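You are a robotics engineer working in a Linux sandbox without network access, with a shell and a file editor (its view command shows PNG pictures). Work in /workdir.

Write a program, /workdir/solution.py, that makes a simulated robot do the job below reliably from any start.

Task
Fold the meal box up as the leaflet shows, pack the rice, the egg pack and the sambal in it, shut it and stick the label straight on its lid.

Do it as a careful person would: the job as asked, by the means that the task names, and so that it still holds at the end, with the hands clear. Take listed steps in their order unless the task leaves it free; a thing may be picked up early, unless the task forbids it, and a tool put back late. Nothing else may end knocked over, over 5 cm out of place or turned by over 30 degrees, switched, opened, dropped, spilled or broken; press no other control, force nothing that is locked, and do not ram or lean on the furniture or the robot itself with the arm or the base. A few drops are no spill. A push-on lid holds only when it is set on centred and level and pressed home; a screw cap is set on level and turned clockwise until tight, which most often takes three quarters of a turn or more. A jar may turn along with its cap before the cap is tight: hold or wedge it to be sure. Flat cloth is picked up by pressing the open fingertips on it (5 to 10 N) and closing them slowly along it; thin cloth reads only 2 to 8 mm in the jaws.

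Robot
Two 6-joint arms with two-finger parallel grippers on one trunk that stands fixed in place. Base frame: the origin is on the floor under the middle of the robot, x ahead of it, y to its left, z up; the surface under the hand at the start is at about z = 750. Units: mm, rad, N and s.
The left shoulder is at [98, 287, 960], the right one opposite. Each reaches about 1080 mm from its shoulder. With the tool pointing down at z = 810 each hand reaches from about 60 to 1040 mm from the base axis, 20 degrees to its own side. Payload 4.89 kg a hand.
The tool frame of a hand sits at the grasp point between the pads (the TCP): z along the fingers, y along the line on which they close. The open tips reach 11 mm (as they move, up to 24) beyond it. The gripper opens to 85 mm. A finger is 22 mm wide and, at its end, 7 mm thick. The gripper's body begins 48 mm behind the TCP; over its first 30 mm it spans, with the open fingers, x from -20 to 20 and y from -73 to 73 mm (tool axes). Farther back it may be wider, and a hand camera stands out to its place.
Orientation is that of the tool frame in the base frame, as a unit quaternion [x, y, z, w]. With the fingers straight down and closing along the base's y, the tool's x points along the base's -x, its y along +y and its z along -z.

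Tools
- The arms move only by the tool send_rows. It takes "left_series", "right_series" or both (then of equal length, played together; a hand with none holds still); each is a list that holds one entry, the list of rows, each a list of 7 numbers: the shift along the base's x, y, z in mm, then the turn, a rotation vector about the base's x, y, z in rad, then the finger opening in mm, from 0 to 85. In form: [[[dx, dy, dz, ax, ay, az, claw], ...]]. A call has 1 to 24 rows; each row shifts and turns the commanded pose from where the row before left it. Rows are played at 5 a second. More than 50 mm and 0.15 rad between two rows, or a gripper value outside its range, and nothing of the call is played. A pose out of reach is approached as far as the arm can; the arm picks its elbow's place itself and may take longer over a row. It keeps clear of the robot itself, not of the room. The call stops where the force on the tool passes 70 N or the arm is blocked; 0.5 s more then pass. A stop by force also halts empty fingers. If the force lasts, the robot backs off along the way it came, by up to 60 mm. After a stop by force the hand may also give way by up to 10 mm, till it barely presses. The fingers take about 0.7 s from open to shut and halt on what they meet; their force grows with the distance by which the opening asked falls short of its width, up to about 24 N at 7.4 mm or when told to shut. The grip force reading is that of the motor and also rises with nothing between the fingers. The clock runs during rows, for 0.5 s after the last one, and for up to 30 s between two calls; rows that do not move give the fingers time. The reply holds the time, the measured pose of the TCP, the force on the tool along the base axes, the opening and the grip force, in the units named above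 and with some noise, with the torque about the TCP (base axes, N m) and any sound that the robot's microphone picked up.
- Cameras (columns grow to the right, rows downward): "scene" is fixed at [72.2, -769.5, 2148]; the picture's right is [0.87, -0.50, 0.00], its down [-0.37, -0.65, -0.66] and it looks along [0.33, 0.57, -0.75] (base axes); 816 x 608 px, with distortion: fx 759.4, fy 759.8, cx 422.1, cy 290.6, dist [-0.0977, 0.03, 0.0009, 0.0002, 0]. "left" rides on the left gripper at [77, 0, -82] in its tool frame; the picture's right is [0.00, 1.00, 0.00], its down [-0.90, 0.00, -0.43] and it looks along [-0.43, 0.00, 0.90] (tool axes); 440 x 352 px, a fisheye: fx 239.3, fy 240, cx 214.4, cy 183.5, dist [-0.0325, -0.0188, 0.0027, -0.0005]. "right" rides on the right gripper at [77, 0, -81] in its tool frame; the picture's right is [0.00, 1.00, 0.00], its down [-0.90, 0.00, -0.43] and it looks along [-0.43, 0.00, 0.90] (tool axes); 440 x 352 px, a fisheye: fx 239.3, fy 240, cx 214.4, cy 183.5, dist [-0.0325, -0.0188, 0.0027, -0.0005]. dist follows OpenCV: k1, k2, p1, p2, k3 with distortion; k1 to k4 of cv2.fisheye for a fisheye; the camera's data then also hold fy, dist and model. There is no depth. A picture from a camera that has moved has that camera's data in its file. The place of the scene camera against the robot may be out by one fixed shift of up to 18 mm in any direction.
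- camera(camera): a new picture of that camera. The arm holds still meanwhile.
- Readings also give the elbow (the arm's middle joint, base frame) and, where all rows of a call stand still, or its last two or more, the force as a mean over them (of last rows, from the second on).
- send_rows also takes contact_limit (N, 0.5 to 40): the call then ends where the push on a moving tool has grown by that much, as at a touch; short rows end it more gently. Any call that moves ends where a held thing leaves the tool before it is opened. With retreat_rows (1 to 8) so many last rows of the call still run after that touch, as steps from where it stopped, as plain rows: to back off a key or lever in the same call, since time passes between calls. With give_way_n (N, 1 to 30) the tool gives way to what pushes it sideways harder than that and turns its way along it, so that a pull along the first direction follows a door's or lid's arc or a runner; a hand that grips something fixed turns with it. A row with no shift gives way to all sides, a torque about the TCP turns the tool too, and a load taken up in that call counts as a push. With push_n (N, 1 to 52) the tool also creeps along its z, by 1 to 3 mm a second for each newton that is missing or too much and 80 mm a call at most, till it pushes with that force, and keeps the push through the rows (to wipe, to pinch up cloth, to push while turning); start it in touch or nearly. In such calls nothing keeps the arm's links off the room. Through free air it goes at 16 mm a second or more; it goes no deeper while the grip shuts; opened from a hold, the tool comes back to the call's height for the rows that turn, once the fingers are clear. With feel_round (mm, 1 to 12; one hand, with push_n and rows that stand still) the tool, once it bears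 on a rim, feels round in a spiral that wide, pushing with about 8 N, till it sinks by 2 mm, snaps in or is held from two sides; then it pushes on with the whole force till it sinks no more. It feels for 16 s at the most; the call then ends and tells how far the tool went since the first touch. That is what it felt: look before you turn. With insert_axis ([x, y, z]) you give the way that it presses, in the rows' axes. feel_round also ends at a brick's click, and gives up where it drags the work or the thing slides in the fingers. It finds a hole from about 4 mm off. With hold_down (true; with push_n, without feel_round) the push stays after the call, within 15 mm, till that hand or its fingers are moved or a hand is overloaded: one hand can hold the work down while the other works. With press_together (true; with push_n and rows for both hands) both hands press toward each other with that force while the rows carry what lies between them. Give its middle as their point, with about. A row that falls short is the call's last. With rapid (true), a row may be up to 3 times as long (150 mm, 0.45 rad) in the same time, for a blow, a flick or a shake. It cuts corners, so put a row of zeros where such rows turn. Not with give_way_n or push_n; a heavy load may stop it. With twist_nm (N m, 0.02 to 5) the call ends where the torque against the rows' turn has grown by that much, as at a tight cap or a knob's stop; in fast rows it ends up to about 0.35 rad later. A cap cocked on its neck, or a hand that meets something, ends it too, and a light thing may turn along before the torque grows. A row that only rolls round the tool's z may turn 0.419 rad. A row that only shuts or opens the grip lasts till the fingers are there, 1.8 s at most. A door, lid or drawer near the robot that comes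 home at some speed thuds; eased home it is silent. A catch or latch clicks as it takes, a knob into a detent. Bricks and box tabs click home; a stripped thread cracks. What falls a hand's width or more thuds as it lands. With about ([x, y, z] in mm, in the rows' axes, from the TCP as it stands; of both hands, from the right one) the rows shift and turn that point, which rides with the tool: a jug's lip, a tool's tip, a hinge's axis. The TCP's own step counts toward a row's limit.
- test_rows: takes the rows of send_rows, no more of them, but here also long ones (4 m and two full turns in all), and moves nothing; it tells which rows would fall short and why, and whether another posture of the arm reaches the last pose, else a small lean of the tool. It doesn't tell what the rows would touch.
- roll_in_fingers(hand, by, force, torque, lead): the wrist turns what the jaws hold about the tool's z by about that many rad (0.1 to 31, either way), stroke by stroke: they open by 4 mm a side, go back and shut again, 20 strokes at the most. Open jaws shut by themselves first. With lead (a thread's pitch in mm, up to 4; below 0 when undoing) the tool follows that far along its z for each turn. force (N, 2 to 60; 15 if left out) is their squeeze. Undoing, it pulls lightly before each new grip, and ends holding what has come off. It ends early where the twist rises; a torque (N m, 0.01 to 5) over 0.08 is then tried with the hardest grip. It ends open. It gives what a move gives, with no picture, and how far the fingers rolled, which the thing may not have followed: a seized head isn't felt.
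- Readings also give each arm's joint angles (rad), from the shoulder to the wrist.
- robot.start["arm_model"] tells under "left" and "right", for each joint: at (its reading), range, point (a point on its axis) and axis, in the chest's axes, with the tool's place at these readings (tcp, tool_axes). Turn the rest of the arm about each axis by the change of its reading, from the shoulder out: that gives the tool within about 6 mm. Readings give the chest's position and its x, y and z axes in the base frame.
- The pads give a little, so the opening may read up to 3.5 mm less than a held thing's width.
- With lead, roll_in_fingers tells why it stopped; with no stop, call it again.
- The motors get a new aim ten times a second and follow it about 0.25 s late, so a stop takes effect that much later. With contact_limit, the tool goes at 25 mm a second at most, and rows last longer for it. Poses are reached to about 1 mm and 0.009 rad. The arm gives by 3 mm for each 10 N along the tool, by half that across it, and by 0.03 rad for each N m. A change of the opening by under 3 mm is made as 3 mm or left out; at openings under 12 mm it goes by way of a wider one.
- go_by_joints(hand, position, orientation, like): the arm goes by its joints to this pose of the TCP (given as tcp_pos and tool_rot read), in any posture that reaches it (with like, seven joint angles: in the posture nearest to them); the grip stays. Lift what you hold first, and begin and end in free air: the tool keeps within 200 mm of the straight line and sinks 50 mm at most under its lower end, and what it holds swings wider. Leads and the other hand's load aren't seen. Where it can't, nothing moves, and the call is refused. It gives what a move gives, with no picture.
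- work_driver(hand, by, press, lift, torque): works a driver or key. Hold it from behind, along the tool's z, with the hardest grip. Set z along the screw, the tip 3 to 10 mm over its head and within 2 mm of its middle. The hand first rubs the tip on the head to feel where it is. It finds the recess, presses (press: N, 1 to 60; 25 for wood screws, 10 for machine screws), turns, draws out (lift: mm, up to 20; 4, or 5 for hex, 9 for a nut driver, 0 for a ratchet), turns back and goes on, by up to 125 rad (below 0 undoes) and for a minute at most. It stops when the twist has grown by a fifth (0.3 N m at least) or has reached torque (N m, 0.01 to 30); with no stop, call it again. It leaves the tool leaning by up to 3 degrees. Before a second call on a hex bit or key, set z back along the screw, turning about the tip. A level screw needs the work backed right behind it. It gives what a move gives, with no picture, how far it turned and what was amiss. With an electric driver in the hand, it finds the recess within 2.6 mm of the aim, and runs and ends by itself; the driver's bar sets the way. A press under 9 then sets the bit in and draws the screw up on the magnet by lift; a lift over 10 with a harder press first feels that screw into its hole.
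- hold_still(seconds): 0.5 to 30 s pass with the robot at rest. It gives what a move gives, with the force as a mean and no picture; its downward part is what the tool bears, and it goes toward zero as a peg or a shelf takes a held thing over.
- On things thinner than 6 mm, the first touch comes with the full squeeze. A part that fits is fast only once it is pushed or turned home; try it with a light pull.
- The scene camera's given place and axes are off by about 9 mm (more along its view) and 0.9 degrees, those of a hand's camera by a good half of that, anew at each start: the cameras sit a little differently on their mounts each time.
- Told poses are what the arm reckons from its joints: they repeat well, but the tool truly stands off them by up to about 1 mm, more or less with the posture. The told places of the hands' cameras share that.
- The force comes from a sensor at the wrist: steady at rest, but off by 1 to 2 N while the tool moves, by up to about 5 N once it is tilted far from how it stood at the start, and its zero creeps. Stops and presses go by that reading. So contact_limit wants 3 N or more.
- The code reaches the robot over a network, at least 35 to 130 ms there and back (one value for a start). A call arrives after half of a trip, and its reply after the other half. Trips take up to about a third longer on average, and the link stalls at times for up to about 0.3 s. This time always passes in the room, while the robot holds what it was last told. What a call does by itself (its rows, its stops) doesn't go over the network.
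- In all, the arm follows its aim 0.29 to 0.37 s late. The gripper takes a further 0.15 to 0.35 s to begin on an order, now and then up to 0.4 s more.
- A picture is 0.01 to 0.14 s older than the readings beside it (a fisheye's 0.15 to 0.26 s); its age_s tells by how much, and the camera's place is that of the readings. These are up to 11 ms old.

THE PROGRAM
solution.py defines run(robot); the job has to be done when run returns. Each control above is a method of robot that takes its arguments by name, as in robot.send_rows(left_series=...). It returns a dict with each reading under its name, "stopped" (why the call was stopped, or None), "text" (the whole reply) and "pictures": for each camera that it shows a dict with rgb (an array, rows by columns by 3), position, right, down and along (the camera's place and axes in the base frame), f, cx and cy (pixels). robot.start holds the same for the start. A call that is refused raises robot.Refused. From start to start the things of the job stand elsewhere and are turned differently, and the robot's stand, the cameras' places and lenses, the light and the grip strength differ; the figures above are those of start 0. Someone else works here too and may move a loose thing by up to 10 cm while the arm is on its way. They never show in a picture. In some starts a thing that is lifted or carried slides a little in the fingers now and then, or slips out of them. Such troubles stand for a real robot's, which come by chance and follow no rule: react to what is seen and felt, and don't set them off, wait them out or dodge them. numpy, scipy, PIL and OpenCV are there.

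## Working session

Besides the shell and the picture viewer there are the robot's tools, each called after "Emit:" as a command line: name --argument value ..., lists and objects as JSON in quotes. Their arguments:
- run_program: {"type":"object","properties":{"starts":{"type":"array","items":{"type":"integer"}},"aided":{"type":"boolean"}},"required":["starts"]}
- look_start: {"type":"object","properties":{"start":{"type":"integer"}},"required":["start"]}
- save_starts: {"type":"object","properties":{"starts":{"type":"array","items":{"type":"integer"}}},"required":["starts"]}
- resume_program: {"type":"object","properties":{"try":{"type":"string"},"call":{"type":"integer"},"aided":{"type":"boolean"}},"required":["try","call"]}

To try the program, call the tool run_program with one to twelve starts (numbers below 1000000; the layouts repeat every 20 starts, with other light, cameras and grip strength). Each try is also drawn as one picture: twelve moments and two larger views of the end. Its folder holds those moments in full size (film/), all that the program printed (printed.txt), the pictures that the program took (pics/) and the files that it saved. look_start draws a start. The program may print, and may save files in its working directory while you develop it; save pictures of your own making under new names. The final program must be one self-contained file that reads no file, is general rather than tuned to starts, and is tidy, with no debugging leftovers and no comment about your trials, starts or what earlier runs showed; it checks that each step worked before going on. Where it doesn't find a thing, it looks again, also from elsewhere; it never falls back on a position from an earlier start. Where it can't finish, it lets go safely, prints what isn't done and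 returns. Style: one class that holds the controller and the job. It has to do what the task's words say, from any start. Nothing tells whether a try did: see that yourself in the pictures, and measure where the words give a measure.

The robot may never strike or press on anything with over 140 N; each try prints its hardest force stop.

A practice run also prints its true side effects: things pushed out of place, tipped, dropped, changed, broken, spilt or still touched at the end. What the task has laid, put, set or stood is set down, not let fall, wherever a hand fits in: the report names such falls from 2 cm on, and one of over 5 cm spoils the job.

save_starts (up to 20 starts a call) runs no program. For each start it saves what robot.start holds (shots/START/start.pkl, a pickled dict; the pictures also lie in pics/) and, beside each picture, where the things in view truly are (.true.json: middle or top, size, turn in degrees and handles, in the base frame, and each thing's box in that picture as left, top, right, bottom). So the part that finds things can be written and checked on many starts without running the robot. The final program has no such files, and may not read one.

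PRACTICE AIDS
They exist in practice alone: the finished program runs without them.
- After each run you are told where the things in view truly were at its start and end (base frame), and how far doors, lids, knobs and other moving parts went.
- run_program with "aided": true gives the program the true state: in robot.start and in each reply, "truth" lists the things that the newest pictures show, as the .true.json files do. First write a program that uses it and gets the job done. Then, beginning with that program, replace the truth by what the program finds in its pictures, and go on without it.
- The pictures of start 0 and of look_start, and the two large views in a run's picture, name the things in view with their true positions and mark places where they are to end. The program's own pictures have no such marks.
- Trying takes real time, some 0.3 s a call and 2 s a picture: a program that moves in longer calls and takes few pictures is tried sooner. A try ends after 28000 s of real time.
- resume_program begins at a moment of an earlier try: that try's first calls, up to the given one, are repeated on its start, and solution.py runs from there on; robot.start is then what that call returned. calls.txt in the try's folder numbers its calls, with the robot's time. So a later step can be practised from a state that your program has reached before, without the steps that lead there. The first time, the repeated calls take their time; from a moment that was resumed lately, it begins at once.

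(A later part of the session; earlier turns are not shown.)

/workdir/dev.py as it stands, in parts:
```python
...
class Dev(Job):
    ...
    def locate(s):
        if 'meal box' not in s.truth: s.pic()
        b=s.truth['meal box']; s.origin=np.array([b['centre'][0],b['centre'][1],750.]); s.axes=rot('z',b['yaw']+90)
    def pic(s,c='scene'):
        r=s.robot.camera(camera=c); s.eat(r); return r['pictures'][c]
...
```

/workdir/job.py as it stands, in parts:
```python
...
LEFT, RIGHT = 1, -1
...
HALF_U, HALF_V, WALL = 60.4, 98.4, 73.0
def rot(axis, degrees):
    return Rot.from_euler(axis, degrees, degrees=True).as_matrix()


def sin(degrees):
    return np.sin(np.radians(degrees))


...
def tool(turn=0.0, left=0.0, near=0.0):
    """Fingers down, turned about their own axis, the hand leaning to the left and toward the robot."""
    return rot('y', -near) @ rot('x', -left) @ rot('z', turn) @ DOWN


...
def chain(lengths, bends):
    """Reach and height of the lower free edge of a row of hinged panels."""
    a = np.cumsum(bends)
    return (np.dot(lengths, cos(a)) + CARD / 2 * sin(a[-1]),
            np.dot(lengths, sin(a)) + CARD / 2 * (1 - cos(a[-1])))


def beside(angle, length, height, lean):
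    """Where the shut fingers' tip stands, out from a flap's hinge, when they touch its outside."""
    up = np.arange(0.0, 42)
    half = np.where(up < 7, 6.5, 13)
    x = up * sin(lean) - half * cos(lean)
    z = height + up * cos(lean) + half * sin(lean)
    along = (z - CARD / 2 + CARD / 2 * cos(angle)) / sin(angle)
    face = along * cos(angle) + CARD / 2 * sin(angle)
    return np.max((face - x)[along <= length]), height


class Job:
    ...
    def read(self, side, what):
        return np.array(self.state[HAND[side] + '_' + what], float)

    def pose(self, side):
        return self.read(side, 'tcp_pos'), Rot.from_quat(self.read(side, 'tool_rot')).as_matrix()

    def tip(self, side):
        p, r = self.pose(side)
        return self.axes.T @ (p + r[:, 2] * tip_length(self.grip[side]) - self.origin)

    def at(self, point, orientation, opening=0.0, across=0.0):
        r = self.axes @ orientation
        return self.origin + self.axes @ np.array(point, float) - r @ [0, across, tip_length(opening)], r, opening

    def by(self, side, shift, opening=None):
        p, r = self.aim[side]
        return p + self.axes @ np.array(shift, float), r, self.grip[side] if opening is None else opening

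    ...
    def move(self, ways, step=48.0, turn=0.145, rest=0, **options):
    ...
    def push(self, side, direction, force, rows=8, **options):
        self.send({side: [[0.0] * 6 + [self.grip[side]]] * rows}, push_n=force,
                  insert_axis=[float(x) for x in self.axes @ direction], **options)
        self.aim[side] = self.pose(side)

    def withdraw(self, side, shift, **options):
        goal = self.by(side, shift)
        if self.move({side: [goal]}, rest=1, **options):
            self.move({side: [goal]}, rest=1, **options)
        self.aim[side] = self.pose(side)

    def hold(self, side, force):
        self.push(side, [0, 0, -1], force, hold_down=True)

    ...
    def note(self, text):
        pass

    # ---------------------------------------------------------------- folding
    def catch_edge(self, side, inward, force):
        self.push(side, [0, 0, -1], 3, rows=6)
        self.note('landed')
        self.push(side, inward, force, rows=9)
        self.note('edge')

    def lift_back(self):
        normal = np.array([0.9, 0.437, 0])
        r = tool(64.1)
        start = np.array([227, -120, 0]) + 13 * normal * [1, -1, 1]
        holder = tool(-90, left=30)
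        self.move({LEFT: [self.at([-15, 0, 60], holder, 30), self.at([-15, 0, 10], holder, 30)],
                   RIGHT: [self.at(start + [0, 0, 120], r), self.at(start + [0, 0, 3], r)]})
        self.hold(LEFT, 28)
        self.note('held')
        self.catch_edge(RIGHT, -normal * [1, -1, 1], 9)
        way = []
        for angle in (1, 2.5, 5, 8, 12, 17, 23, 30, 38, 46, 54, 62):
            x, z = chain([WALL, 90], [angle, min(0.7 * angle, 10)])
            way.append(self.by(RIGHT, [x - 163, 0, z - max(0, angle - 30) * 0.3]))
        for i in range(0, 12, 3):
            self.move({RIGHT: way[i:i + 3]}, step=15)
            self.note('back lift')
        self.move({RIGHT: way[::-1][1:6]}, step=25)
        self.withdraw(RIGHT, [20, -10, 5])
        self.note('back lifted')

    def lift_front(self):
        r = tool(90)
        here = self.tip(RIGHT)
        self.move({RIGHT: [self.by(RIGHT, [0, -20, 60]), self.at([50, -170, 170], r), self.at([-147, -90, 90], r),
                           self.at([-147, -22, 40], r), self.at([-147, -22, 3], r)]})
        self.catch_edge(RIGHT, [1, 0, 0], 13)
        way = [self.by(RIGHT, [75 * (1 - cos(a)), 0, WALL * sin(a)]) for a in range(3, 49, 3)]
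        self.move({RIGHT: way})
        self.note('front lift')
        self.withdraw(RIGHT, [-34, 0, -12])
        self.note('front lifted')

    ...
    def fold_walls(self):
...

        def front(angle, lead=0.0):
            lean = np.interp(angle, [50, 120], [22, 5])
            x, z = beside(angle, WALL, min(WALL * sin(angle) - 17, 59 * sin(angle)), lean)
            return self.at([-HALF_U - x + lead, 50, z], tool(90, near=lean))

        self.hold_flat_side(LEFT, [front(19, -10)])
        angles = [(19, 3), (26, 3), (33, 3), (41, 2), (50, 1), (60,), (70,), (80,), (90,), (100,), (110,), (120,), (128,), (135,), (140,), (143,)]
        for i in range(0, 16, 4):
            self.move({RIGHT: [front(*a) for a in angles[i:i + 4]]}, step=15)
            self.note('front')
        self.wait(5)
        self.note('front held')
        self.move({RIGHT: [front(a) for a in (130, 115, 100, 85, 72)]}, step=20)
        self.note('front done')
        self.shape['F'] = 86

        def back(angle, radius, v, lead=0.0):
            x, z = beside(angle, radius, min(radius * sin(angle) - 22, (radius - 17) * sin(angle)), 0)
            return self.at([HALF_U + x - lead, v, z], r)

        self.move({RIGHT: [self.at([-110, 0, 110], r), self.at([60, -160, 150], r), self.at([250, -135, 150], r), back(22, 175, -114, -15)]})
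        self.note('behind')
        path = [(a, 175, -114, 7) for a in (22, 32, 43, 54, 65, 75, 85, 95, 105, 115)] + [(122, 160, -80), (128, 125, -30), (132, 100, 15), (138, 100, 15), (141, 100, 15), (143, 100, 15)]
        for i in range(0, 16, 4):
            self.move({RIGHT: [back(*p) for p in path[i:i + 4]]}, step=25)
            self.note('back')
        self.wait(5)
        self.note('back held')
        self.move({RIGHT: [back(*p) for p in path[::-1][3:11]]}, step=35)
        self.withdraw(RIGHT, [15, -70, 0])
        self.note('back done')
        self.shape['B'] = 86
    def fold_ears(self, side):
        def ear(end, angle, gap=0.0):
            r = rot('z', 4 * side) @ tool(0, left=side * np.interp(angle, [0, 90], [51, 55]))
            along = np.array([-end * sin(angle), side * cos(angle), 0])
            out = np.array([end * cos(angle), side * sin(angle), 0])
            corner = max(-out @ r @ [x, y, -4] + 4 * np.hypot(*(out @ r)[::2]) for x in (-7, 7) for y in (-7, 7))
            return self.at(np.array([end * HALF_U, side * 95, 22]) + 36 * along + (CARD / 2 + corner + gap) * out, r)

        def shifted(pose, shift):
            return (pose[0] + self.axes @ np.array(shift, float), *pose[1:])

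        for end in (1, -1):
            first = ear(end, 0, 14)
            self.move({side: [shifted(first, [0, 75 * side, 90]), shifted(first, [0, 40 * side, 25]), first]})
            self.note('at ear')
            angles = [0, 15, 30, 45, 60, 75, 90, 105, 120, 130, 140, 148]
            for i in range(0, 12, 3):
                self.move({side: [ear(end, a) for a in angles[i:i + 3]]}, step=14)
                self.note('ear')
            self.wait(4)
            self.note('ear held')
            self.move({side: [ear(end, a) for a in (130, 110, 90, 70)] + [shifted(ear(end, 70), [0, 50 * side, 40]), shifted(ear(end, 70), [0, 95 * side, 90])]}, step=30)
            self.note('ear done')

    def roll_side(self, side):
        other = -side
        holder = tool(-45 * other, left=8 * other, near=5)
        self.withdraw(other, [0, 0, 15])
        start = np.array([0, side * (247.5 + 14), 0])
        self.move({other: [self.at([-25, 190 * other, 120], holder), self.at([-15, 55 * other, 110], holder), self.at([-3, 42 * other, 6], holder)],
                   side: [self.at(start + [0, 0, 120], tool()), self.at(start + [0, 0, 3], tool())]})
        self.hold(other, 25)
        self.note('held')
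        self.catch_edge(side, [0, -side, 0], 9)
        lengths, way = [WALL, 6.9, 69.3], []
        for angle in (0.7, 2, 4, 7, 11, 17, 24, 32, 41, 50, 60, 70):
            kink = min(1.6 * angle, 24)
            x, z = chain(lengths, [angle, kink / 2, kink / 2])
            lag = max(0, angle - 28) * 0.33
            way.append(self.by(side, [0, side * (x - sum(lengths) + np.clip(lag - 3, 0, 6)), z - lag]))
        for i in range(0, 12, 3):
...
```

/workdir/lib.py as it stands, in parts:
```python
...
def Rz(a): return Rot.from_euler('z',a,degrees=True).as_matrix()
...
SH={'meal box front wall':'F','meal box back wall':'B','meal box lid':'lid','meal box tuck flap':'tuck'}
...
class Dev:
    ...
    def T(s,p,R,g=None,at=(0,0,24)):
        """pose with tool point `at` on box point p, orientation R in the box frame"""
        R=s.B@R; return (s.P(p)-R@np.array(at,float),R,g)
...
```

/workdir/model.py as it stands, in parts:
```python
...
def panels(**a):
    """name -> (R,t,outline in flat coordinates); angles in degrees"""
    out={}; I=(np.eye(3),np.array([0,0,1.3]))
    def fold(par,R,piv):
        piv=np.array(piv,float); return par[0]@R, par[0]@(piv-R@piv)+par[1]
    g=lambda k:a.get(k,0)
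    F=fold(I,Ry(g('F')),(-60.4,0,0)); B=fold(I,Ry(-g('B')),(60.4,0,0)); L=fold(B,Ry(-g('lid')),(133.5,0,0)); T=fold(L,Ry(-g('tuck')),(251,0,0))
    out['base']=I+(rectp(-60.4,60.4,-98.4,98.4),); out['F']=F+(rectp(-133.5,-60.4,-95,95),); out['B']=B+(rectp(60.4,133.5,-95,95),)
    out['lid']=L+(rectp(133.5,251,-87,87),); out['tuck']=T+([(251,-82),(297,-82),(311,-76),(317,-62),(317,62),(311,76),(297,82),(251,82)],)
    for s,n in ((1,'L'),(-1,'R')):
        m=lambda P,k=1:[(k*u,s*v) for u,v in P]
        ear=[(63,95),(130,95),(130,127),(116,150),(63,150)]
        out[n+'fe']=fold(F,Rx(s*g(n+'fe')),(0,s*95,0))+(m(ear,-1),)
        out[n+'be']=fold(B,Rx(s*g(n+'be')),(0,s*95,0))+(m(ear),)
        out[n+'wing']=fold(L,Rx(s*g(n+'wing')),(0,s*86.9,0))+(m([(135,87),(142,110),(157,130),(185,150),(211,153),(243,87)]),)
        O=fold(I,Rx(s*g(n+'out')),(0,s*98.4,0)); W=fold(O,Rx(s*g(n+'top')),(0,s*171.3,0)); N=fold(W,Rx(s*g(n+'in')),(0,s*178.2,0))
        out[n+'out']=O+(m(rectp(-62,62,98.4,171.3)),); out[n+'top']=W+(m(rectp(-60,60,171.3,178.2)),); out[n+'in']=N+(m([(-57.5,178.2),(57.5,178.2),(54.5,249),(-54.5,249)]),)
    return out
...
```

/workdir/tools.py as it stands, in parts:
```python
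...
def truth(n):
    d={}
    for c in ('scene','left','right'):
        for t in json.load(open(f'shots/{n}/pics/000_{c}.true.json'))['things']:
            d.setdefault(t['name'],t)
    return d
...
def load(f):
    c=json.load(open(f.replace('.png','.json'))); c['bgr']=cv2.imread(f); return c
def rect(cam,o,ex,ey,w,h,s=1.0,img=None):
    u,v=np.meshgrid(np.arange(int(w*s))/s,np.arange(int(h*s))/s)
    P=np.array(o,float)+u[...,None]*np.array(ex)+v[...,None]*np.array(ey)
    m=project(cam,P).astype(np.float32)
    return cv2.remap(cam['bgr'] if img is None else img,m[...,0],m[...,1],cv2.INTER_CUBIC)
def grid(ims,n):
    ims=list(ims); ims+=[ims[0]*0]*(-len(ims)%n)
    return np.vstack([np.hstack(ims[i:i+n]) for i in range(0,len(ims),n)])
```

Emit:
run_program --starts '[0]' --aided true

```text
start 0: the program ran to its end; ended at 79 s after 38 calls; force stops 0; side effects: meal left inner is still touched; picture: runs/018_start0/film.png
truly, at the start (base frame, mm): meal box middle [505.0, 119.0, 751.0], turned -92.0 degrees; rice middle [712.0, 333.0, 768.0], turned 15.0 degrees; meal box inside top [509.0, 119.0, 753.0], turned -92.0 degrees; egg pack middle [690.0, 415.0, 768.0], turned 15.0 degrees; sambal middle [670.0, 493.0, 767.0], turned 15.0 degrees; label middle [673.0, -202.0, 825.0], turned -94.0 degrees; meal box right back ear middle [596.0, -6.0, 751.0], turned to 0.0 degrees (shut 90.0, open 0.0); meal box right outer wall middle [500.0, -16.0, 751.0], turned to -0.0 degrees (shut 90.0, open 0.0); meal box right wall top middle [499.0, -56.0, 751.0], turned to 0.0 degrees (shut 90.0, open 0.0); meal box right inner wall middle [498.0, -95.0, 751.0], turned to 0.0 degrees (shut 90.0, open 0.0); meal board middle [689.0, 420.0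, 765.0], turned 15.0 degrees; meal box right lid wing middle [693.0, -2.0, 751.0], turned to 0.0 degrees (shut 90.0, open 0.0); meal box left inner wall middle [512.0, 333.0, 751.0], turned to 0.0 degrees (shut 90.0, open 0.0); meal box back wall middle [602.0, 116.0, 751.0], turned to -0.0 degrees (shut 90.0, open 0.0); meal box right front ear middle [405.0, 0.0, 751.0], turned to -0.0 degrees (shut 90.0, open 0.0); meal box left wall top middle [511.0, 294.0, 751.0], turned to 0.0 degrees (shut 90.0, open 0.0)
truly, at the end (base frame, mm): meal box middle [509.0, 120.0, 752.0], turned -91.0 degrees; rice middle [712.0, 333.0, 768.0], turned 15.0 degrees; meal box inside top [513.0, 120.0, 753.0], turned -91.0 degrees; egg pack middle [690.0, 415.0, 768.0], turned 15.0 degrees; sambal middle [670.0, 493.0, 767.0], turned 15.0 degrees; label middle [673.0, -202.0, 825.0], turned -94.0 degrees; meal box left inner wall middle [513.0, 334.0, 751.0], turned to 0.6 degrees (shut 90.0, open 0.0); meal box left wall top middle [512.0, 295.0, 751.0], turned to -0.5 degrees (shut 90.0, open 0.0); meal box left outer wall middle [512.0, 255.0, 752.0], turned to -0.0 degrees (shut 90.0, open 0.0); meal box left front ear middle [443.0, 244.0, 786.0], turned to -1.0 degrees (shut 90.0, open 0.0); meal box left back ear middle [607.0, 240.0, 752.0], turned to 0.0 degrees (shut 90.0, open 0.0); meal box right back ear middle [602.0, -4.0, 752.0], turned to 0.0 degrees (shut 90.0, open 0.0); meal box right lid wing middle [699.0, 2.0, 752.0], turned to 0.0 degrees (shut 90.0, open 0.0); meal board middle [689.0, 420.0, 765.0], turned 15.0 degrees; meal box right wall top middle [505.0, -55.0, 752.0], turned to -0.0 degrees (shut 90.0, open 0.0); meal box right inner wall middle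 [504.0, -94.0, 752.0], turned to -0.0 degrees (shut 90.0, open 0.0)
truly, parts that move: meal box right back ear turns from 90 (shut) to 0 (open) degrees: 0 at the start, 0 to 0 on the way, 0 at the end; meal box right outer wall turns from 90 (shut) to 0 (open) degrees: -0 at the start, -0 to -0 on the way, 0 at the end; meal box right wall top turns from 90 (shut) to 0 (open) degrees: 0 at the start, 0 to 0 on the way, -0 at the end; meal box right inner wall turns from 90 (shut) to 0 (open) degrees: 0 at the start, 0 to 0 on the way, -0 at the end; meal box right lid wing turns from 90 (shut) to 0 (open) degrees: 0 at the start, 0 to 0 on the way, 0 at the end; meal box left inner wall turns from 90 (shut) to 0 (open) degrees: 0 at the start, 0 to 0.6 on the way, 0.6 at the end; meal box back wall turns from 90 (shut) to 0 (open) degrees: -0 at the start, -0 to -0 on the way, -0 at the end; meal box right front ear turns from 90 (shut) to 0 (open) degrees: -0 at the start, -1 to -0 on the way, -1 at the end
 ear', 'meal box left wall top', 'meal box right back ear']
landed #16 t=27.0 |l [-14.7 0.2 7.8] F[-4.2 -0.3 27. ] w32 |r [-147.2 -21.3 -0.2] F[-1.9 0.8 4.3] w0 | 
edge #17 t=29.5 |l [-14.7 0.2 7.8] F[-3.8 -0.2 26.7] w32 |r [-138.3 -21.1 0. ] F[-9.6 0.3 7.3] w0 | 
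front lift #18 t=33.4 |l [-13.5 0.7 7.5] F[-1.3 0.4 28.1] w32 |r [-112.2 -21.6 53.2] F[-9.1 -0.5 4.8] w0 | F=47 box[2. 0.1 0. ] yaw1 tilt0
front lifted #19 t=34.6 |l [-13.5 0.7 7.5] F[-2. 0.6 28.3] w32 |r [-143.4 -21.9 40.2] F[0.2 0.2 0. ] w0 | F=19 box[2. 0.1 0. ] yaw1 tilt0
     >> ['stopped in row 2 (left hand): the held thing left the tool; the commanded pose is now the measured one']
held #24 t=41.2 |l [0.3 204.6 2.5] F[-2.5 -5. 27.2] w85 |r [-146.7 50.1 7.1] F[-0.2 0.4 -0.9] w0 | box[2. 1.1 1. ] yaw0 tilt0
front #25 t=42.7 |l [0.6 204.9 2.4] F[-1.9 -5. 27.3] w85 |r [-121.8 49.6 30.5] F[-4.5 -1.6 -1.1] w0 | F=40 box[3. 1.1 1. ] yaw1 tilt0
front #26 t=44.2 |l [0.6 205. 2.4] F[-1.6 -4.9 26.8] w85 |r [-84.2 50.1 55.6] F[-3.1 -0.5 -0.5] w0 | F=77 box[4. 1.1 1. ] yaw1 tilt0
front #27 t=45.8 |l [0.6 204.9 2.4] F[-1.8 -5. 27.9] w85 |r [-44.6 50. 48.2] F[-2.3 1.4 2. ] w0 | F=115 box[4. 1.1 1. ] yaw1 tilt0
front #28 t=47.3 |l [0.6 204.9 2.4] F[-1.5 -4.8 27.1] w85 |r [-34.4 51. 30.2] F[-1.8 1.3 5.5] w0 | F=135 box[4. 1.1 0. ] yaw1 tilt0
front held #29 t=52.9 |l [0.6 205. 2.4] F[-1.5 -4.8 27.4] w85 |r [-34.4 50.8 29.8] F[-1.5 1.3 4.5] w0 | Lfe=-1 Rfe=-1 box[4. 1.1 0. ] yaw1 tilt0
front done #30 t=55.5 |l [0.7 205.1 2.4] F[-1.7 -4.8 27.2] w86 |r [-92.4 50.5 51.3] F[-0. 0.7 -0.7] w0 | F=78 box[4. 1.1 1. ] yaw1 tilt0
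behind #31 t=59.3 |l [0.7 205. 2.4] F[-2. -5.5 27.6] w86 |r [251. -114.1 42.9] F[0.1 0.6 0.2] w0 | box[4. 1.1 1. ] yaw1 tilt0
back #32 t=61.6 |l [0.7 205. 2.4] F[-2. -5.4 27.5] w86 |r [169.7 -113.9 118.8] F[0.2 0.7 -0.4] w0 | box[4. 1.1 1. ] yaw1 tilt0
back #33 t=63.9 |l [0.7 205. 2.4] F[-1.7 -5.3 27.4] w86 |r [53.7 -114. 151. ] F[0.3 0.8 -0.3] w0 | box[4. 1.1 1. ] yaw1 tilt0
back #34 t=66.4 |l [0.7 205. 2.4] F[-2. -5.9 27.9] w86 |r [10.6 -30. 75.2] F[0.1 0.2 0. ] w0 | box[4. 1.1 1. ] yaw1 tilt0
back #35 t=69.3 |l [0.7 205.1 2.3] F[-1.8 -5.3 27.8] w86 |r [20.2 15.4 37.3] F[0.2 0.1 -0.1] w0 | box[4. 1.1 1. ] yaw1 tilt0
back held #36 t=74.8 |l [0.7 205.1 2.3] F[-1.9 -4.8 27.3] w86 |r [20. 15. 37.7] F[-0. 0.3 -0.2] w0 | box[4. 1.1 1. ] yaw1 tilt0
back done #38 t=79.1 |l [0.7 205.2 2.3] F[-1.8 -4.9 27.4] w86 |r [127.8 -183.2 146.7] F[0.1 0.4 0.1] w0 | box[4. 1.1 1. ] yaw1 tilt0
155.9851849079132
```

```bash
cd /workdir && head -16 runs/018_start0/printed.txt
```

```text
['meal box', 'rice', 'meal box inside', 'egg pack', 'sambal', 'label', 'meal box left inner wall', 'meal box left wall top', 'meal box left outer wall', 'meal box left front ear', 'meal box left back ear', 'meal box right back ear', 'meal box right outer wall', 'meal box right wall top', 'meal box right inner wall', 'meal box back wall']
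held #5 t=6.9 |l [-15. 0.1 7.8] F[-5. -0.3 27.2] w32 |r [238.3 -125.7 3.5] F[0.2 0.6 0.2] w0 | 
landed #6 t=8.8 |l [-15. 0.1 7.8] F[-4.9 -0.1 27.4] w32 |r [238.4 -126. 1.1] F[-0.6 1.7 2.1] w0 | 
edge #7 t=11.3 |l [-14.9 0.1 7.8] F[-4.8 -0.1 27.2] w32 |r [229.8 -121.4 2.8] F[2.8 -2. 5.3] w0 | 
back lift #8 t=12.7 |l [-14.9 0.2 7.8] F[-5. -0.2 27.2] w32 |r [227.4 -121. 19.8] F[0.2 0.2 -0.6] w0 | 
back lift #9 t=14.4 |l [-14.9 0.2 7.8] F[-4.6 0.1 27.1] w32 |r [216.3 -121. 62.5] F[0.2 0.3 -0.1] w0 | 
back lift #10 t=16.5 |l [-14.9 0.2 7.8] F[-4.7 -0.2 27.1] w32 |r [184.2 -121.6 110.4] F[-0.1 0.7 -0.3] w0 | 
back lift #11 t=18.4 |l [-14.9 0.2 7.7] F[-4.1 -0.1 26.9] w32 |r [128.8 -121. 141.6] F[0.3 0.4 -0.2] w0 | 
back lifted #13 t=21.3 |l [-14.8 0.2 7.8] F[-4.3 0. 27.1] w32 |r [228.7 -131.5 82.7] F[0.3 0.5 -0.2] w0 | 
['meal box', 'rice', 'meal box inside', 'egg pack', 'sambal', 'label', 'meal box front wall', 'meal box right lid wing', 'meal box back wall', 'meal box left outer wall', 'meal box left front ear', 'meal box right outer wall', 'meal box left back ear', 'meal box right front ear', 'meal box left wall top', 'meal box right back ear']
landed #16 t=27.0 |l [-14.7 0.2 7.8] F[-4.2 -0.3 27. ] w32 |r [-147.2 -21.3 -0.2] F[-1.9 0.8 4.3] w0 | 
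edge #17 t=29.5 |l [-14.7 0.2 7.8] F[-3.8 -0.2 26.7] w32 |r [-138.3 -21.1 0. ] F[-9.6 0.3 7.3] w0 | 
front lift #18 t=33.4 |l [-13.5 0.7 7.5] F[-1.3 0.4 28.1] w32 |r [-112.2 -21.6 53.2] F[-9.1 -0.5 4.8] w0 | F=47 box[2. 0.1 0. ] yaw1 tilt0
front lifted #19 t=34.6 |l [-13.5 0.7 7.5] F[-2. 0.6 28.3] w32 |r [-143.4 -21.9 40.2] F[0.2 0.2 0. ] w0 | F=19 box[2. 0.1 0. ] yaw1 tilt0
     >> ['stopped in row 2 (left hand): the held thing left the tool; the commanded pose is now the measured one']
held #24 t=41.2 |l [0.3 204.6 2.5] F[-2.5 -5. 27.2] w85 |r [-146.7 50.1 7.1] F[-0.2 0.4 -0.9] w0 | box[2. 1.1 1. ] yaw0 tilt0
```

```bash
cd /workdir && cat > solution.py <<'EOF'
import sys; sys.path.insert(0,'/workdir')
from dev import *
def run(robot):
    d=Dev(robot); d.grip={LEFT:30,RIGHT:0}; d.pic()
    def step(v):
        d.move({RIGHT:[d.by(RIGHT,v)]},rest=3); f=d.axes.T@d.read(RIGHT,'mean force')
        print(np.round(d.tip(RIGHT),2).tolist(),'cmd z',round(d.aim[RIGHT][0][2]-774,2),f,[(k[9:],t['now']) for k,t in d.truth.items() if abs(t.get('now',0))>0.5])
    step([0,0,-1.5])
    for i in range(6): step([0,0,-0.6])
    step([0,0,1])
    n=np.array([-0.9,0.437,0])
    step(3*n)
    for i in range(7): step(n)
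    for dx,dz in ((0,1),(0,2),(-0.3,3),(-0.5,5),(-1,7),(-2,10),(-4,12)): step([dx,0,dz])
    print(time.time()-d.t0)
EOF
```

```text
(no output)
```

Emit:
resume_program --try "018_start0" --call 4 --aided true

```text
start 0: the program ran to its end; ended at 43 s after 24 calls; force stops 0; side effects: meal is still touched; picture: runs/019_start0/film.png
truly, at the start (base frame, mm): meal box middle [505.0, 119.0, 751.0], turned -92.0 degrees; rice middle [712.0, 333.0, 768.0], turned 15.0 degrees; meal box inside top [509.0, 119.0, 753.0], turned -92.0 degrees; egg pack middle [690.0, 415.0, 768.0], turned 15.0 degrees; sambal middle [670.0, 493.0, 767.0], turned 15.0 degrees; label middle [673.0, -202.0, 825.0], turned -94.0 degrees; meal box right back ear middle [596.0, -6.0, 751.0], turned to 0.0 degrees (shut 90.0, open 0.0); meal box right outer wall middle [500.0, -16.0, 751.0], turned to -0.0 degrees (shut 90.0, open 0.0); meal box right wall top middle [499.0, -56.0, 751.0], turned to 0.0 degrees (shut 90.0, open 0.0); meal box right inner wall middle [498.0, -95.0, 751.0], turned to 0.0 degrees (shut 90.0, open 0.0); meal board middle [689.0, 420.0, 765.0], turned 15.0 degrees; meal box right lid wing middle [693.0, -2.0, 751.0], turned to 0.0 degrees (shut 90.0, open 0.0); meal box left inner wall middle [512.0, 333.0, 751.0], turned to 0.0 degrees (shut 90.0, open 0.0); meal box back wall middle [602.0, 116.0, 751.0], turned to -0.0 degrees (shut 90.0, open 0.0); meal box right front ear middle [405.0, 0.0, 751.0], turned to -0.0 degrees (shut 90.0, open 0.0); meal box left wall top middle [511.0, 294.0, 751.0], turned to 0.0 degrees (shut 90.0, open 0.0)
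truly, at the end (base frame, mm): meal box middle [504.0, 119.0, 751.0], turned -92.0 degrees; rice middle [712.0, 333.0, 768.0], turned 15.0 degrees; meal box inside top [508.0, 119.0, 753.0], turned -92.0 degrees; egg pack middle [690.0, 415.0, 768.0], turned 15.0 degrees; sambal middle [670.0, 493.0, 767.0], turned 15.0 degrees; label middle [673.0, -202.0, 825.0], turned -94.0 degrees; meal box right lid wing middle [693.0, -2.0, 752.0], turned to -0.0 degrees (shut 90.0, open 0.0); meal box front wall middle [408.0, 123.0, 751.0], turned to 0.0 degrees (shut 90.0, open 0.0); meal box back wall middle [601.0, 116.0, 752.0], turned to 0.1 degrees (shut 90.0, open 0.0); meal box left outer wall middle [509.0, 254.0, 751.0], turned to 0.0 degrees (shut 90.0, open 0.0); meal box left front ear middle [413.0, 245.0, 752.0], turned to 0.0 degrees (shut 90.0, open 0.0); meal box lid middle [697.0, 113.0, 752.0], turned to -0.1 degrees (shut 90.0, open 0.0); meal box right back ear middle [596.0, -6.0, 752.0], turned to 0.0 degrees (shut 90.0, open 0.0); meal box tuck flap middle [788.0, 109.0, 752.0], turned to 0.1 degrees (shut 90.0, open 0.0); meal box right outer wall middle [499.0, -16.0, 751.0], turned to 0.0 degrees (shut 90.0, open 0.0); meal box left back ear middle [604.0, 238.0, 752.0], turned to 0.0 degrees (shut 90.0, open 0.0)
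truly, parts that move: meal box right back ear turns from 90 (shut) to 0 (open) degrees: 0 at the start, 0 to 0 on the way, 0 at the end; meal box right outer wall turns from 90 (shut) to 0 (open) degrees: -0 at the start, -0 to -0 on the way, 0 at the end; meal box right wall top turns from 90 (shut) to 0 (open) degrees: 0 at the start, 0 to 0 on the way, 0 at the end; meal box right inner wall turns from 90 (shut) to 0 (open) degrees: 0 at the start, 0 to 0 on the way, 0 at the end; meal box right lid wing turns from 90 (shut) to 0 (open) degrees: 0 at the start, 0 to 0 on the way, -0 at the end; meal box left inner wall turns from 90 (shut) to 0 (open) degrees: 0 at the start, 0 to 0 on the way, 0 at the end; meal box back wall turns from 90 (shut) to 0 (open) degrees: -0 at the start, -0 to 0.1 on the way, 0.1 at the end; meal box right front ear turns from 90 (shut) to 0 (open) degrees: -0 at the start, -0 to -0 on the way, -0 at the end
[238.47, -126.39, 2.2] cmd z 1.9 [0.2 0.2 0.1] []
[238.74, -125.58, 1.5] cmd z 1.3 [0.1 0.3 0.4] []
[238.54, -125.59, 1.4] cmd z 0.7 [0.7 0.5 1.5] []
[238.56, -125.99, 0.0] cmd z 0.1 [1.4 0.4 1.8] []
[238.63, -126.1, -0.1] cmd z -0.5 [1.7 0.4 1.2] []
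[238.63, -126.1, -0.1] cmd z -1.1 [2.  0.3 1.5] []
[238.63, -126.1, -0.1] cmd z -1.7 [1.3 0.3 3.8] []
[238.63, -126.1, -0.1] cmd z -0.7 [1.9 0.8 2.2] []
[237.78, -125.75, 0.1] cmd z -0.7 [ 6.5 -1.   1.4] []
[237.48, -125.55, 0.1] cmd z -0.7 [ 8.1 -1.4  1. ] []
[236.7, -125.51, 0.1] cmd z -0.7 [ 9.9 -2.3  0.7] []
[236.55, -125.51, 0.1] cmd z -0.7 [ 9.5 -4.7  0.8] []
[236.21, -125.34, 0.1] cmd z -0.7 [11.1 -5.6  0.7] []
[235.97, -125.36, 0.0] cmd z -0.7 [13.3 -6.4  0.3] []
[235.77, -125.37, 0.0] cmd z -0.7 [13.9 -6.8  0.1] []
[235.19, -125.03, -0.2] cmd z -0.7 [15.2 -7.5 -0.1] []
[229.66, -120.75, 2.8] cmd z 0.3 [ 3.3 -1.4  5.1] []
[229.29, -120.65, 2.8] cmd z 2.3 [ 1.8 -0.2  2.7] []
[229.03, -121.39, 5.5] cmd z 5.3 [ 0.1  0.3 -0.4] []
[228.23, -121.22, 10.8] cmd z 10.3 [ 0.   0.5 -0.1] []
[227.12, -120.96, 17.1] cmd z 17.3 [-0.1  0.1 -0.3] []
[225.13, -121.43, 27.7] cmd z 27.3 [ 0.1  0.4 -0.3] []
[221.63, -121.35, 39.6] cmd z 39.3 [ 0.2  0.2 -0.1] []
70.85890865325928
```

```bash
cd /workdir && python3 -c "
from tools import *
from lib import Rz
import model
B=Rz(-2); o=np.array([505,119,752.])
ims=[]
for f in ('003_start0/pics/041_right','003_start0/pics/045_right','003_start0/pics/048_right','003_start0/pics/051_right','003_start0/pics/055_right','018_start0/pics/002_right'):
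    c=load(f'runs/{f}.png'); s=2.4
    im=rect(c,o+B@np.array([330,-40,0]),-B[:,1],-B[:,0],140,290,s)
    for k,(R,t,poly) in model.panels().items():
        P=np.array([[(-40-v)*s,(330-u)*s] for u,v in poly]); cv2.polylines(im,[np.round(P*8).astype(np.int32)],True,(0,0,255),1,cv2.LINE_AA,3)
    ims.append(im)
cv2.imwrite('v/a.png',grid(ims,6))
"
```

```text
(no output)
```

View /workdir/v/a.png

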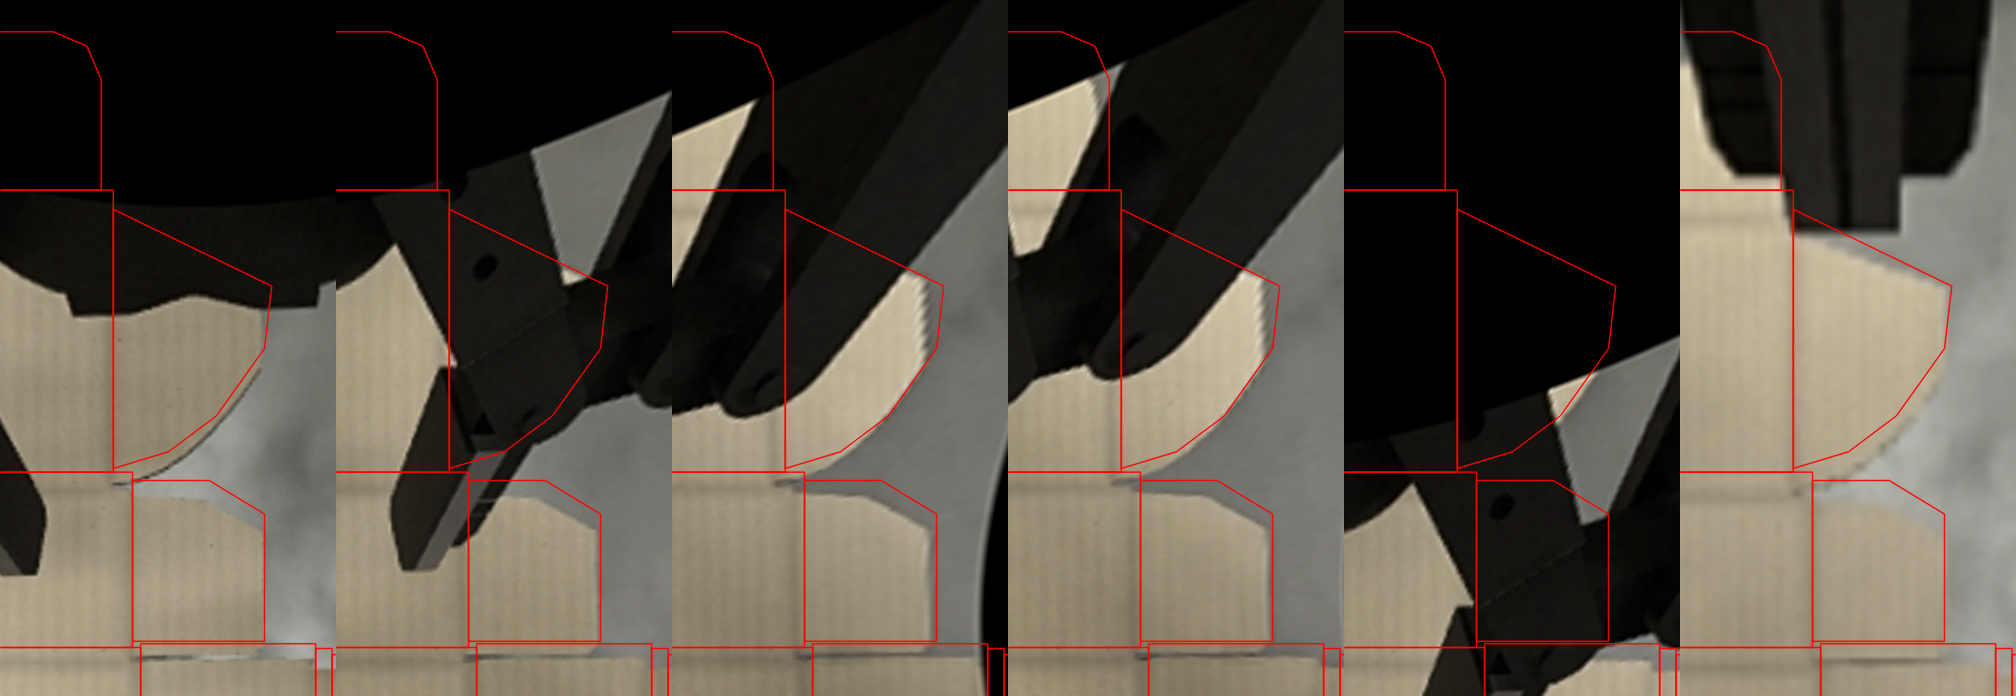

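```bash
cd /workdir && sed -i 's/(185,150),(211,153),(243,87)/(185,147),(205,152.5),(220,153),(243,87)/' model.py && cat > solution.py <<'EOF'
import sys; sys.path.insert(0,'/workdir')
from dev import *
def run(robot):
    d=Dev(robot); d.grip={LEFT:30,RIGHT:0}; d.pic()
    n=np.array([0.944,-0.33,0]); E=np.array([231.5,-120,0])
    def st(): 
        f=d.axes.T@d.read(RIGHT,'force'); t=d.tip(RIGHT)
        return f'[{(t-E)@n:.1f} z{t[2]:.1f} N{f@n:.1f} Fz{f[2]:.1f} '+' '.join(f"{SH[k]}={t['now']}" for k,t in d.truth.items() if abs(t.get('now',0))>0.3)+']'
    for lean,N in ((0,5),(0,9),(0,13),(10,5),(10,9),(25,5),(25,9),(-6,7)):
        r=rot('z',-19.3)@tool(90,near=-lean); z=3+7*abs(sin(lean))
        d.move({RIGHT:[d.by(RIGHT,[0,0,5]),d.at(E+13*n+[0,0,z+5],r),d.at(E+13*n+[0,0,z],r)]},rest=1); d.aim[RIGHT]=d.pose(RIGHT)
        o=f'lean {lean} N {N} '+st()
        d.push(RIGHT,[0,0,-1],4,rows=7); o+=st()
        d.push(RIGHT,-n,N,rows=9); o+=st()
        d.move({RIGHT:[d.by(RIGHT,[0,0,2]),d.by(RIGHT,[-0.2,0,5])]},rest=1); o+=st()
        d.move({RIGHT:[d.by(RIGHT,[-0.4,0,4]),d.by(RIGHT,[-1,0,9])]},rest=1); o+=st()
        print(o)
        d.move({RIGHT:[d.by(RIGHT,12*n)]})
    print(time.time()-d.t0)
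EOF
```

```text
(no output)
```

Emit:
resume_program --try "018_start0" --call 4 --aided true

```text
start 0: the program ran to its end; ended at 87 s after 49 calls; force stops 0; side effects: meal is still touched; picture: runs/020_start0/film.png
truly, at the start (base frame, mm): meal box middle [505.0, 119.0, 751.0], turned -92.0 degrees; rice middle [712.0, 333.0, 768.0], turned 15.0 degrees; meal box inside top [509.0, 119.0, 753.0], turned -92.0 degrees; egg pack middle [690.0, 415.0, 768.0], turned 15.0 degrees; sambal middle [670.0, 493.0, 767.0], turned 15.0 degrees; label middle [673.0, -202.0, 825.0], turned -94.0 degrees; meal box right back ear middle [596.0, -6.0, 751.0], turned to 0.0 degrees (shut 90.0, open 0.0); meal box right outer wall middle [500.0, -16.0, 751.0], turned to -0.0 degrees (shut 90.0, open 0.0); meal box right wall top middle [499.0, -56.0, 751.0], turned to 0.0 degrees (shut 90.0, open 0.0); meal box right inner wall middle [498.0, -95.0, 751.0], turned to 0.0 degrees (shut 90.0, open 0.0); meal board middle [689.0, 420.0, 765.0], turned 15.0 degrees; meal box right lid wing middle [693.0, -2.0, 751.0], turned to 0.0 degrees (shut 90.0, open 0.0); meal box left inner wall middle [512.0, 333.0, 751.0], turned to 0.0 degrees (shut 90.0, open 0.0); meal box back wall middle [602.0, 116.0, 751.0], turned to -0.0 degrees (shut 90.0, open 0.0); meal box right front ear middle [405.0, 0.0, 751.0], turned to -0.0 degrees (shut 90.0, open 0.0); meal box left wall top middle [511.0, 294.0, 751.0], turned to 0.0 degrees (shut 90.0, open 0.0)
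truly, at the end (base frame, mm): meal box middle [505.0, 119.0, 751.0], turned -92.0 degrees; rice middle [712.0, 333.0, 768.0], turned 15.0 degrees; meal box inside top [509.0, 119.0, 753.0], turned -92.0 degrees; egg pack middle [690.0, 415.0, 768.0], turned 15.0 degrees; sambal middle [670.0, 493.0, 767.0], turned 15.0 degrees; label middle [673.0, -202.0, 825.0], turned -94.0 degrees; meal box right lid wing middle [693.0, -3.0, 752.0], turned to 1.3 degrees (shut 90.0, open 0.0); meal box front wall middle [408.0, 123.0, 751.0], turned to 0.0 degrees (shut 90.0, open 0.0); meal box back wall middle [602.0, 115.0, 752.0], turned to 0.1 degrees (shut 90.0, open 0.0); meal box left outer wall middle [510.0, 254.0, 752.0], turned to 0.0 degrees (shut 90.0, open 0.0); meal box tuck flap middle [789.0, 108.0, 752.0], turned to 0.1 degrees (shut 90.0, open 0.0); meal box lid middle [697.0, 111.0, 752.0], turned to -0.1 degrees (shut 90.0, open 0.0); meal box left front ear middle [414.0, 245.0, 752.0], turned to 0.0 degrees (shut 90.0, open 0.0); meal box right outer wall middle [499.0, -16.0, 752.0], turned to 0.0 degrees (shut 90.0, open 0.0); meal box right back ear middle [596.0, -7.0, 752.0], turned to 0.0 degrees (shut 90.0, open 0.0); meal box left back ear middle [605.0, 237.0, 752.0], turned to 0.0 degrees (shut 90.0, open 0.0)
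truly, parts that move: meal box right back ear turns from 90 (shut) to 0 (open) degrees: 0 at the start, 0 to 0 on the way, 0 at the end; meal box right outer wall turns from 90 (shut) to 0 (open) degrees: -0 at the start, -0 to -0 on the way, 0 at the end; meal box right wall top turns from 90 (shut) to 0 (open) degrees: 0 at the start, 0 to 0 on the way, 0 at the end; meal box right inner wall turns from 90 (shut) to 0 (open) degrees: 0 at the start, 0 to 0 on the way, 0 at the end; meal box right lid wing turns from 90 (shut) to 0 (open) degrees: 0 at the start, 0 to 3.3 on the way, 1.3 at the end; meal box left inner wall turns from 90 (shut) to 0 (open) degrees: 0 at the start, 0 to 0 on the way, 0 at the end; meal box back wall turns from 90 (shut) to 0 (open) degrees: -0 at the start, -0 to 2.8 on the way, 0.1 at the end; meal box right front ear turns from 90 (shut) to 0 (open) degrees: -0 at the start, -0 to -0 on the way, 0 at the end
lean 0 N 5 [13.2 z3.7 N-0.2 Fz0.0 ][13.0 z-0.1 N-0.1 Fz3.2 ][8.4 z-0.1 N2.2 Fz3.5 ][7.8 z3.2 N1.7 Fz-0.2 Rwing=0.5 B=0.8][7.2 z12.4 N2.8 Fz-0.7 Rwing=1.7 B=2.8 lid=1.8]
lean 0 N 9 [12.5 z1.1 N0.1 Fz-0.1 Rwing=1.4][12.5 z0.0 N0.1 Fz3.4 Rwing=1.3][7.2 z-0.2 N8.6 Fz1.1 Rwing=1.2][6.7 z3.8 N8.7 Fz-0.4 Rwing=1.8 B=0.8 lid=0.7][5.9 z12.9 N9.9 Fz0.1 Rwing=3.1 B=2.3 lid=2.9]
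lean 0 N 13 [9.4 z0.5 N0.1 Fz-0.1 Rwing=1.2][9.3 z0.0 N0.1 Fz3.3 Rwing=1.2][6.5 z0.0 N12.3 Fz1.7 Rwing=1.1][6.0 z4.1 N12.7 Fz0.1 Rwing=1.7 B=0.6 lid=1.1][5.1 z13.6 N13.2 Fz0.4 Rwing=3.3 B=1.9 lid=3.9]
lean 10 N 5 [7.0 z2.2 N-0.1 Fz0.3 Rwing=1.1][6.7 z0.6 N-0.1 Fz3.9 ][3.1 z2.1 N2.5 Fz4.1 ][1.1 z4.1 N0.0 Fz0.6 ][-0.1 z12.6 N0.5 Fz0.2 ]
lean 10 N 9 [11.3 z1.3 N-0.2 Fz0.2 ][11.0 z0.6 N-0.5 Fz3.8 ][0.4 z2.8 N3.8 Fz6.4 ][-2.0 z3.5 N0.3 Fz0.4 ][-2.4 z13.0 N0.1 Fz0.1 ]
lean 25 N 5 [11.0 z2.6 N-0.4 Fz0.6 ][11.3 z1.9 N-0.6 Fz3.7 ][4.5 z1.7 N1.0 Fz2.4 ][3.5 z5.8 N0.3 Fz0.4 ][2.8 z15.0 N-0.3 Fz0.4 ]
lean 25 N 9 [12.5 z4.1 N0.4 Fz0.5 ][12.9 z1.8 N0.7 Fz3.1 ][0.2 z3.2 N2.7 Fz5.2 ][-1.8 z6.1 N-0.4 Fz0.5 ][-2.2 z14.8 N-0.1 Fz0.1 ]
lean -6 N 7 [12.0 z1.4 N-0.2 Fz-0.2 ][12.0 z0.1 N-0.7 Fz4.9 ][7.5 z0.3 N5.8 Fz3.7 ][6.8 z3.0 N7.1 Fz-0.5 B=0.6 lid=0.4][6.4 z12.7 N7.4 Fz-0.2 Rwing=1.7 B=2.3 lid=2.5]
185.11621975898743
```

```bash
cd /workdir && python3 - <<'EOF'
s=open('job.py').read()
old=s[s.index("    def catch_edge"):s.index("    def lift_front")]
new='''    def catch_edge(self, side, inward, force):
        self.push(side, [0, 0, -1], 4, rows=7)
        self.note('landed')
        self.push(side, inward, force, rows=9)
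        self.note('edge')

    def lift_back(self):
        normal = np.array([0.944, -0.33, 0])
        r = tool(70.7)
        start = np.array([231.5, -120, 0]) + 13 * normal
        holder = tool(-90, left=30)
        self.move({LEFT: [self.at([-15, 0, 60], holder, 30), self.at([-15, 0, 10], holder, 30)],
                   RIGHT: [self.at(start + [0, 0, 120], r), self.at(start + [0, 0, 2.5], r)]})
        self.hold(LEFT, 32)
        self.note('held')
        self.catch_edge(RIGHT, -normal, 9)
        way = []
        for angle in (1, 2.5, 5, 8, 12, 17, 22, 28, 34, 40, 46, 52):
            x, z = chain([WALL, 96], [angle, min(0.7 * angle, 10)])
            way.append(self.by(RIGHT, [x - 169, 0, z]))
        for i in range(0, 12, 3):
            self.move({RIGHT: way[i:i + 3]}, step=15)
            self.note('back lift')
        self.move({RIGHT: way[::-1][1:5]}, step=25)
        self.withdraw(RIGHT, [25, -10, 0])
        self.note('back lifted')

'''
s=s.replace(old,new)
s=s.replace("self.at([-147, -22, 3], r)]","self.at([-147, -22, 2.5], r)]").replace("[1, 0, 0], 13)","[1, 0, 0], 12)")
s=s.replace("half = np.where(up < 7, 6.5, 13)","half = np.where(up < 7, 3.7 + np.sqrt(3.3 ** 2 - np.maximum(3.3 - up, 0) ** 2), 13)")
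s=s.replace("min(WALL * sin(angle) - 17, 59 * sin(angle)), lean)","WALL * sin(angle) - 16 * (sin(angle) if angle > 90 else 1), lean)")
s=s.replace("min(radius * sin(angle) - 22, (radius - 17) * sin(angle)), 0)","radius * sin(angle) - 20 * (sin(angle) if angle > 90 else 1), 0)")
s=s.replace("[(a, 175, -114, 7) for a in (22, 32,","[(a, 176, -114, 6) for a in (22, 32,").replace("(132, 100, 15), (138, 100, 15), (141, 100, 15), (143, 100, 15)","(132, 103, 15), (138, 103, 15), (141, 103, 15), (143, 103, 15)")
s=s.replace('''        for i in range(0, 16, 4):
            self.move({RIGHT: [front(*a)''','''        for i in range(0, 16, 4):
            self.locate()
            self.move({RIGHT: [front(*a)''')
s=s.replace("        self.note('behind')\n","        self.note('behind')\n        self.locate()\n")
s=s.replace("            self.note('at ear')\n","            self.note('at ear')\n            self.locate()\n")
s=s.replace("        self.hold(other, 25)\n","        self.hold(other, 28)\n        self.locate()\n").replace("self.at(start + [0, 0, 3], tool())]","self.at(start + [0, 0, 2.5], tool())]")
open('job.py','w').write(s)
EOF
cat > solution.py <<'EOF'
import sys; sys.path.insert(0,'/workdir')
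from dev import *
def run(robot):
    d=Dev(robot)
    d.move({RIGHT:[d.at([60,-120,330],tool())],LEFT:[d.at([0,200,300],tool(-30))]}); d.pic()
    d.lift_back(); d.pic()
    d.lift_front(); d.pic()
    d.fold_walls(); d.pic()
    d.fold_ears(RIGHT); d.pic()
    print(time.time()-d.t0)
EOF
```

```text
(no output)
```

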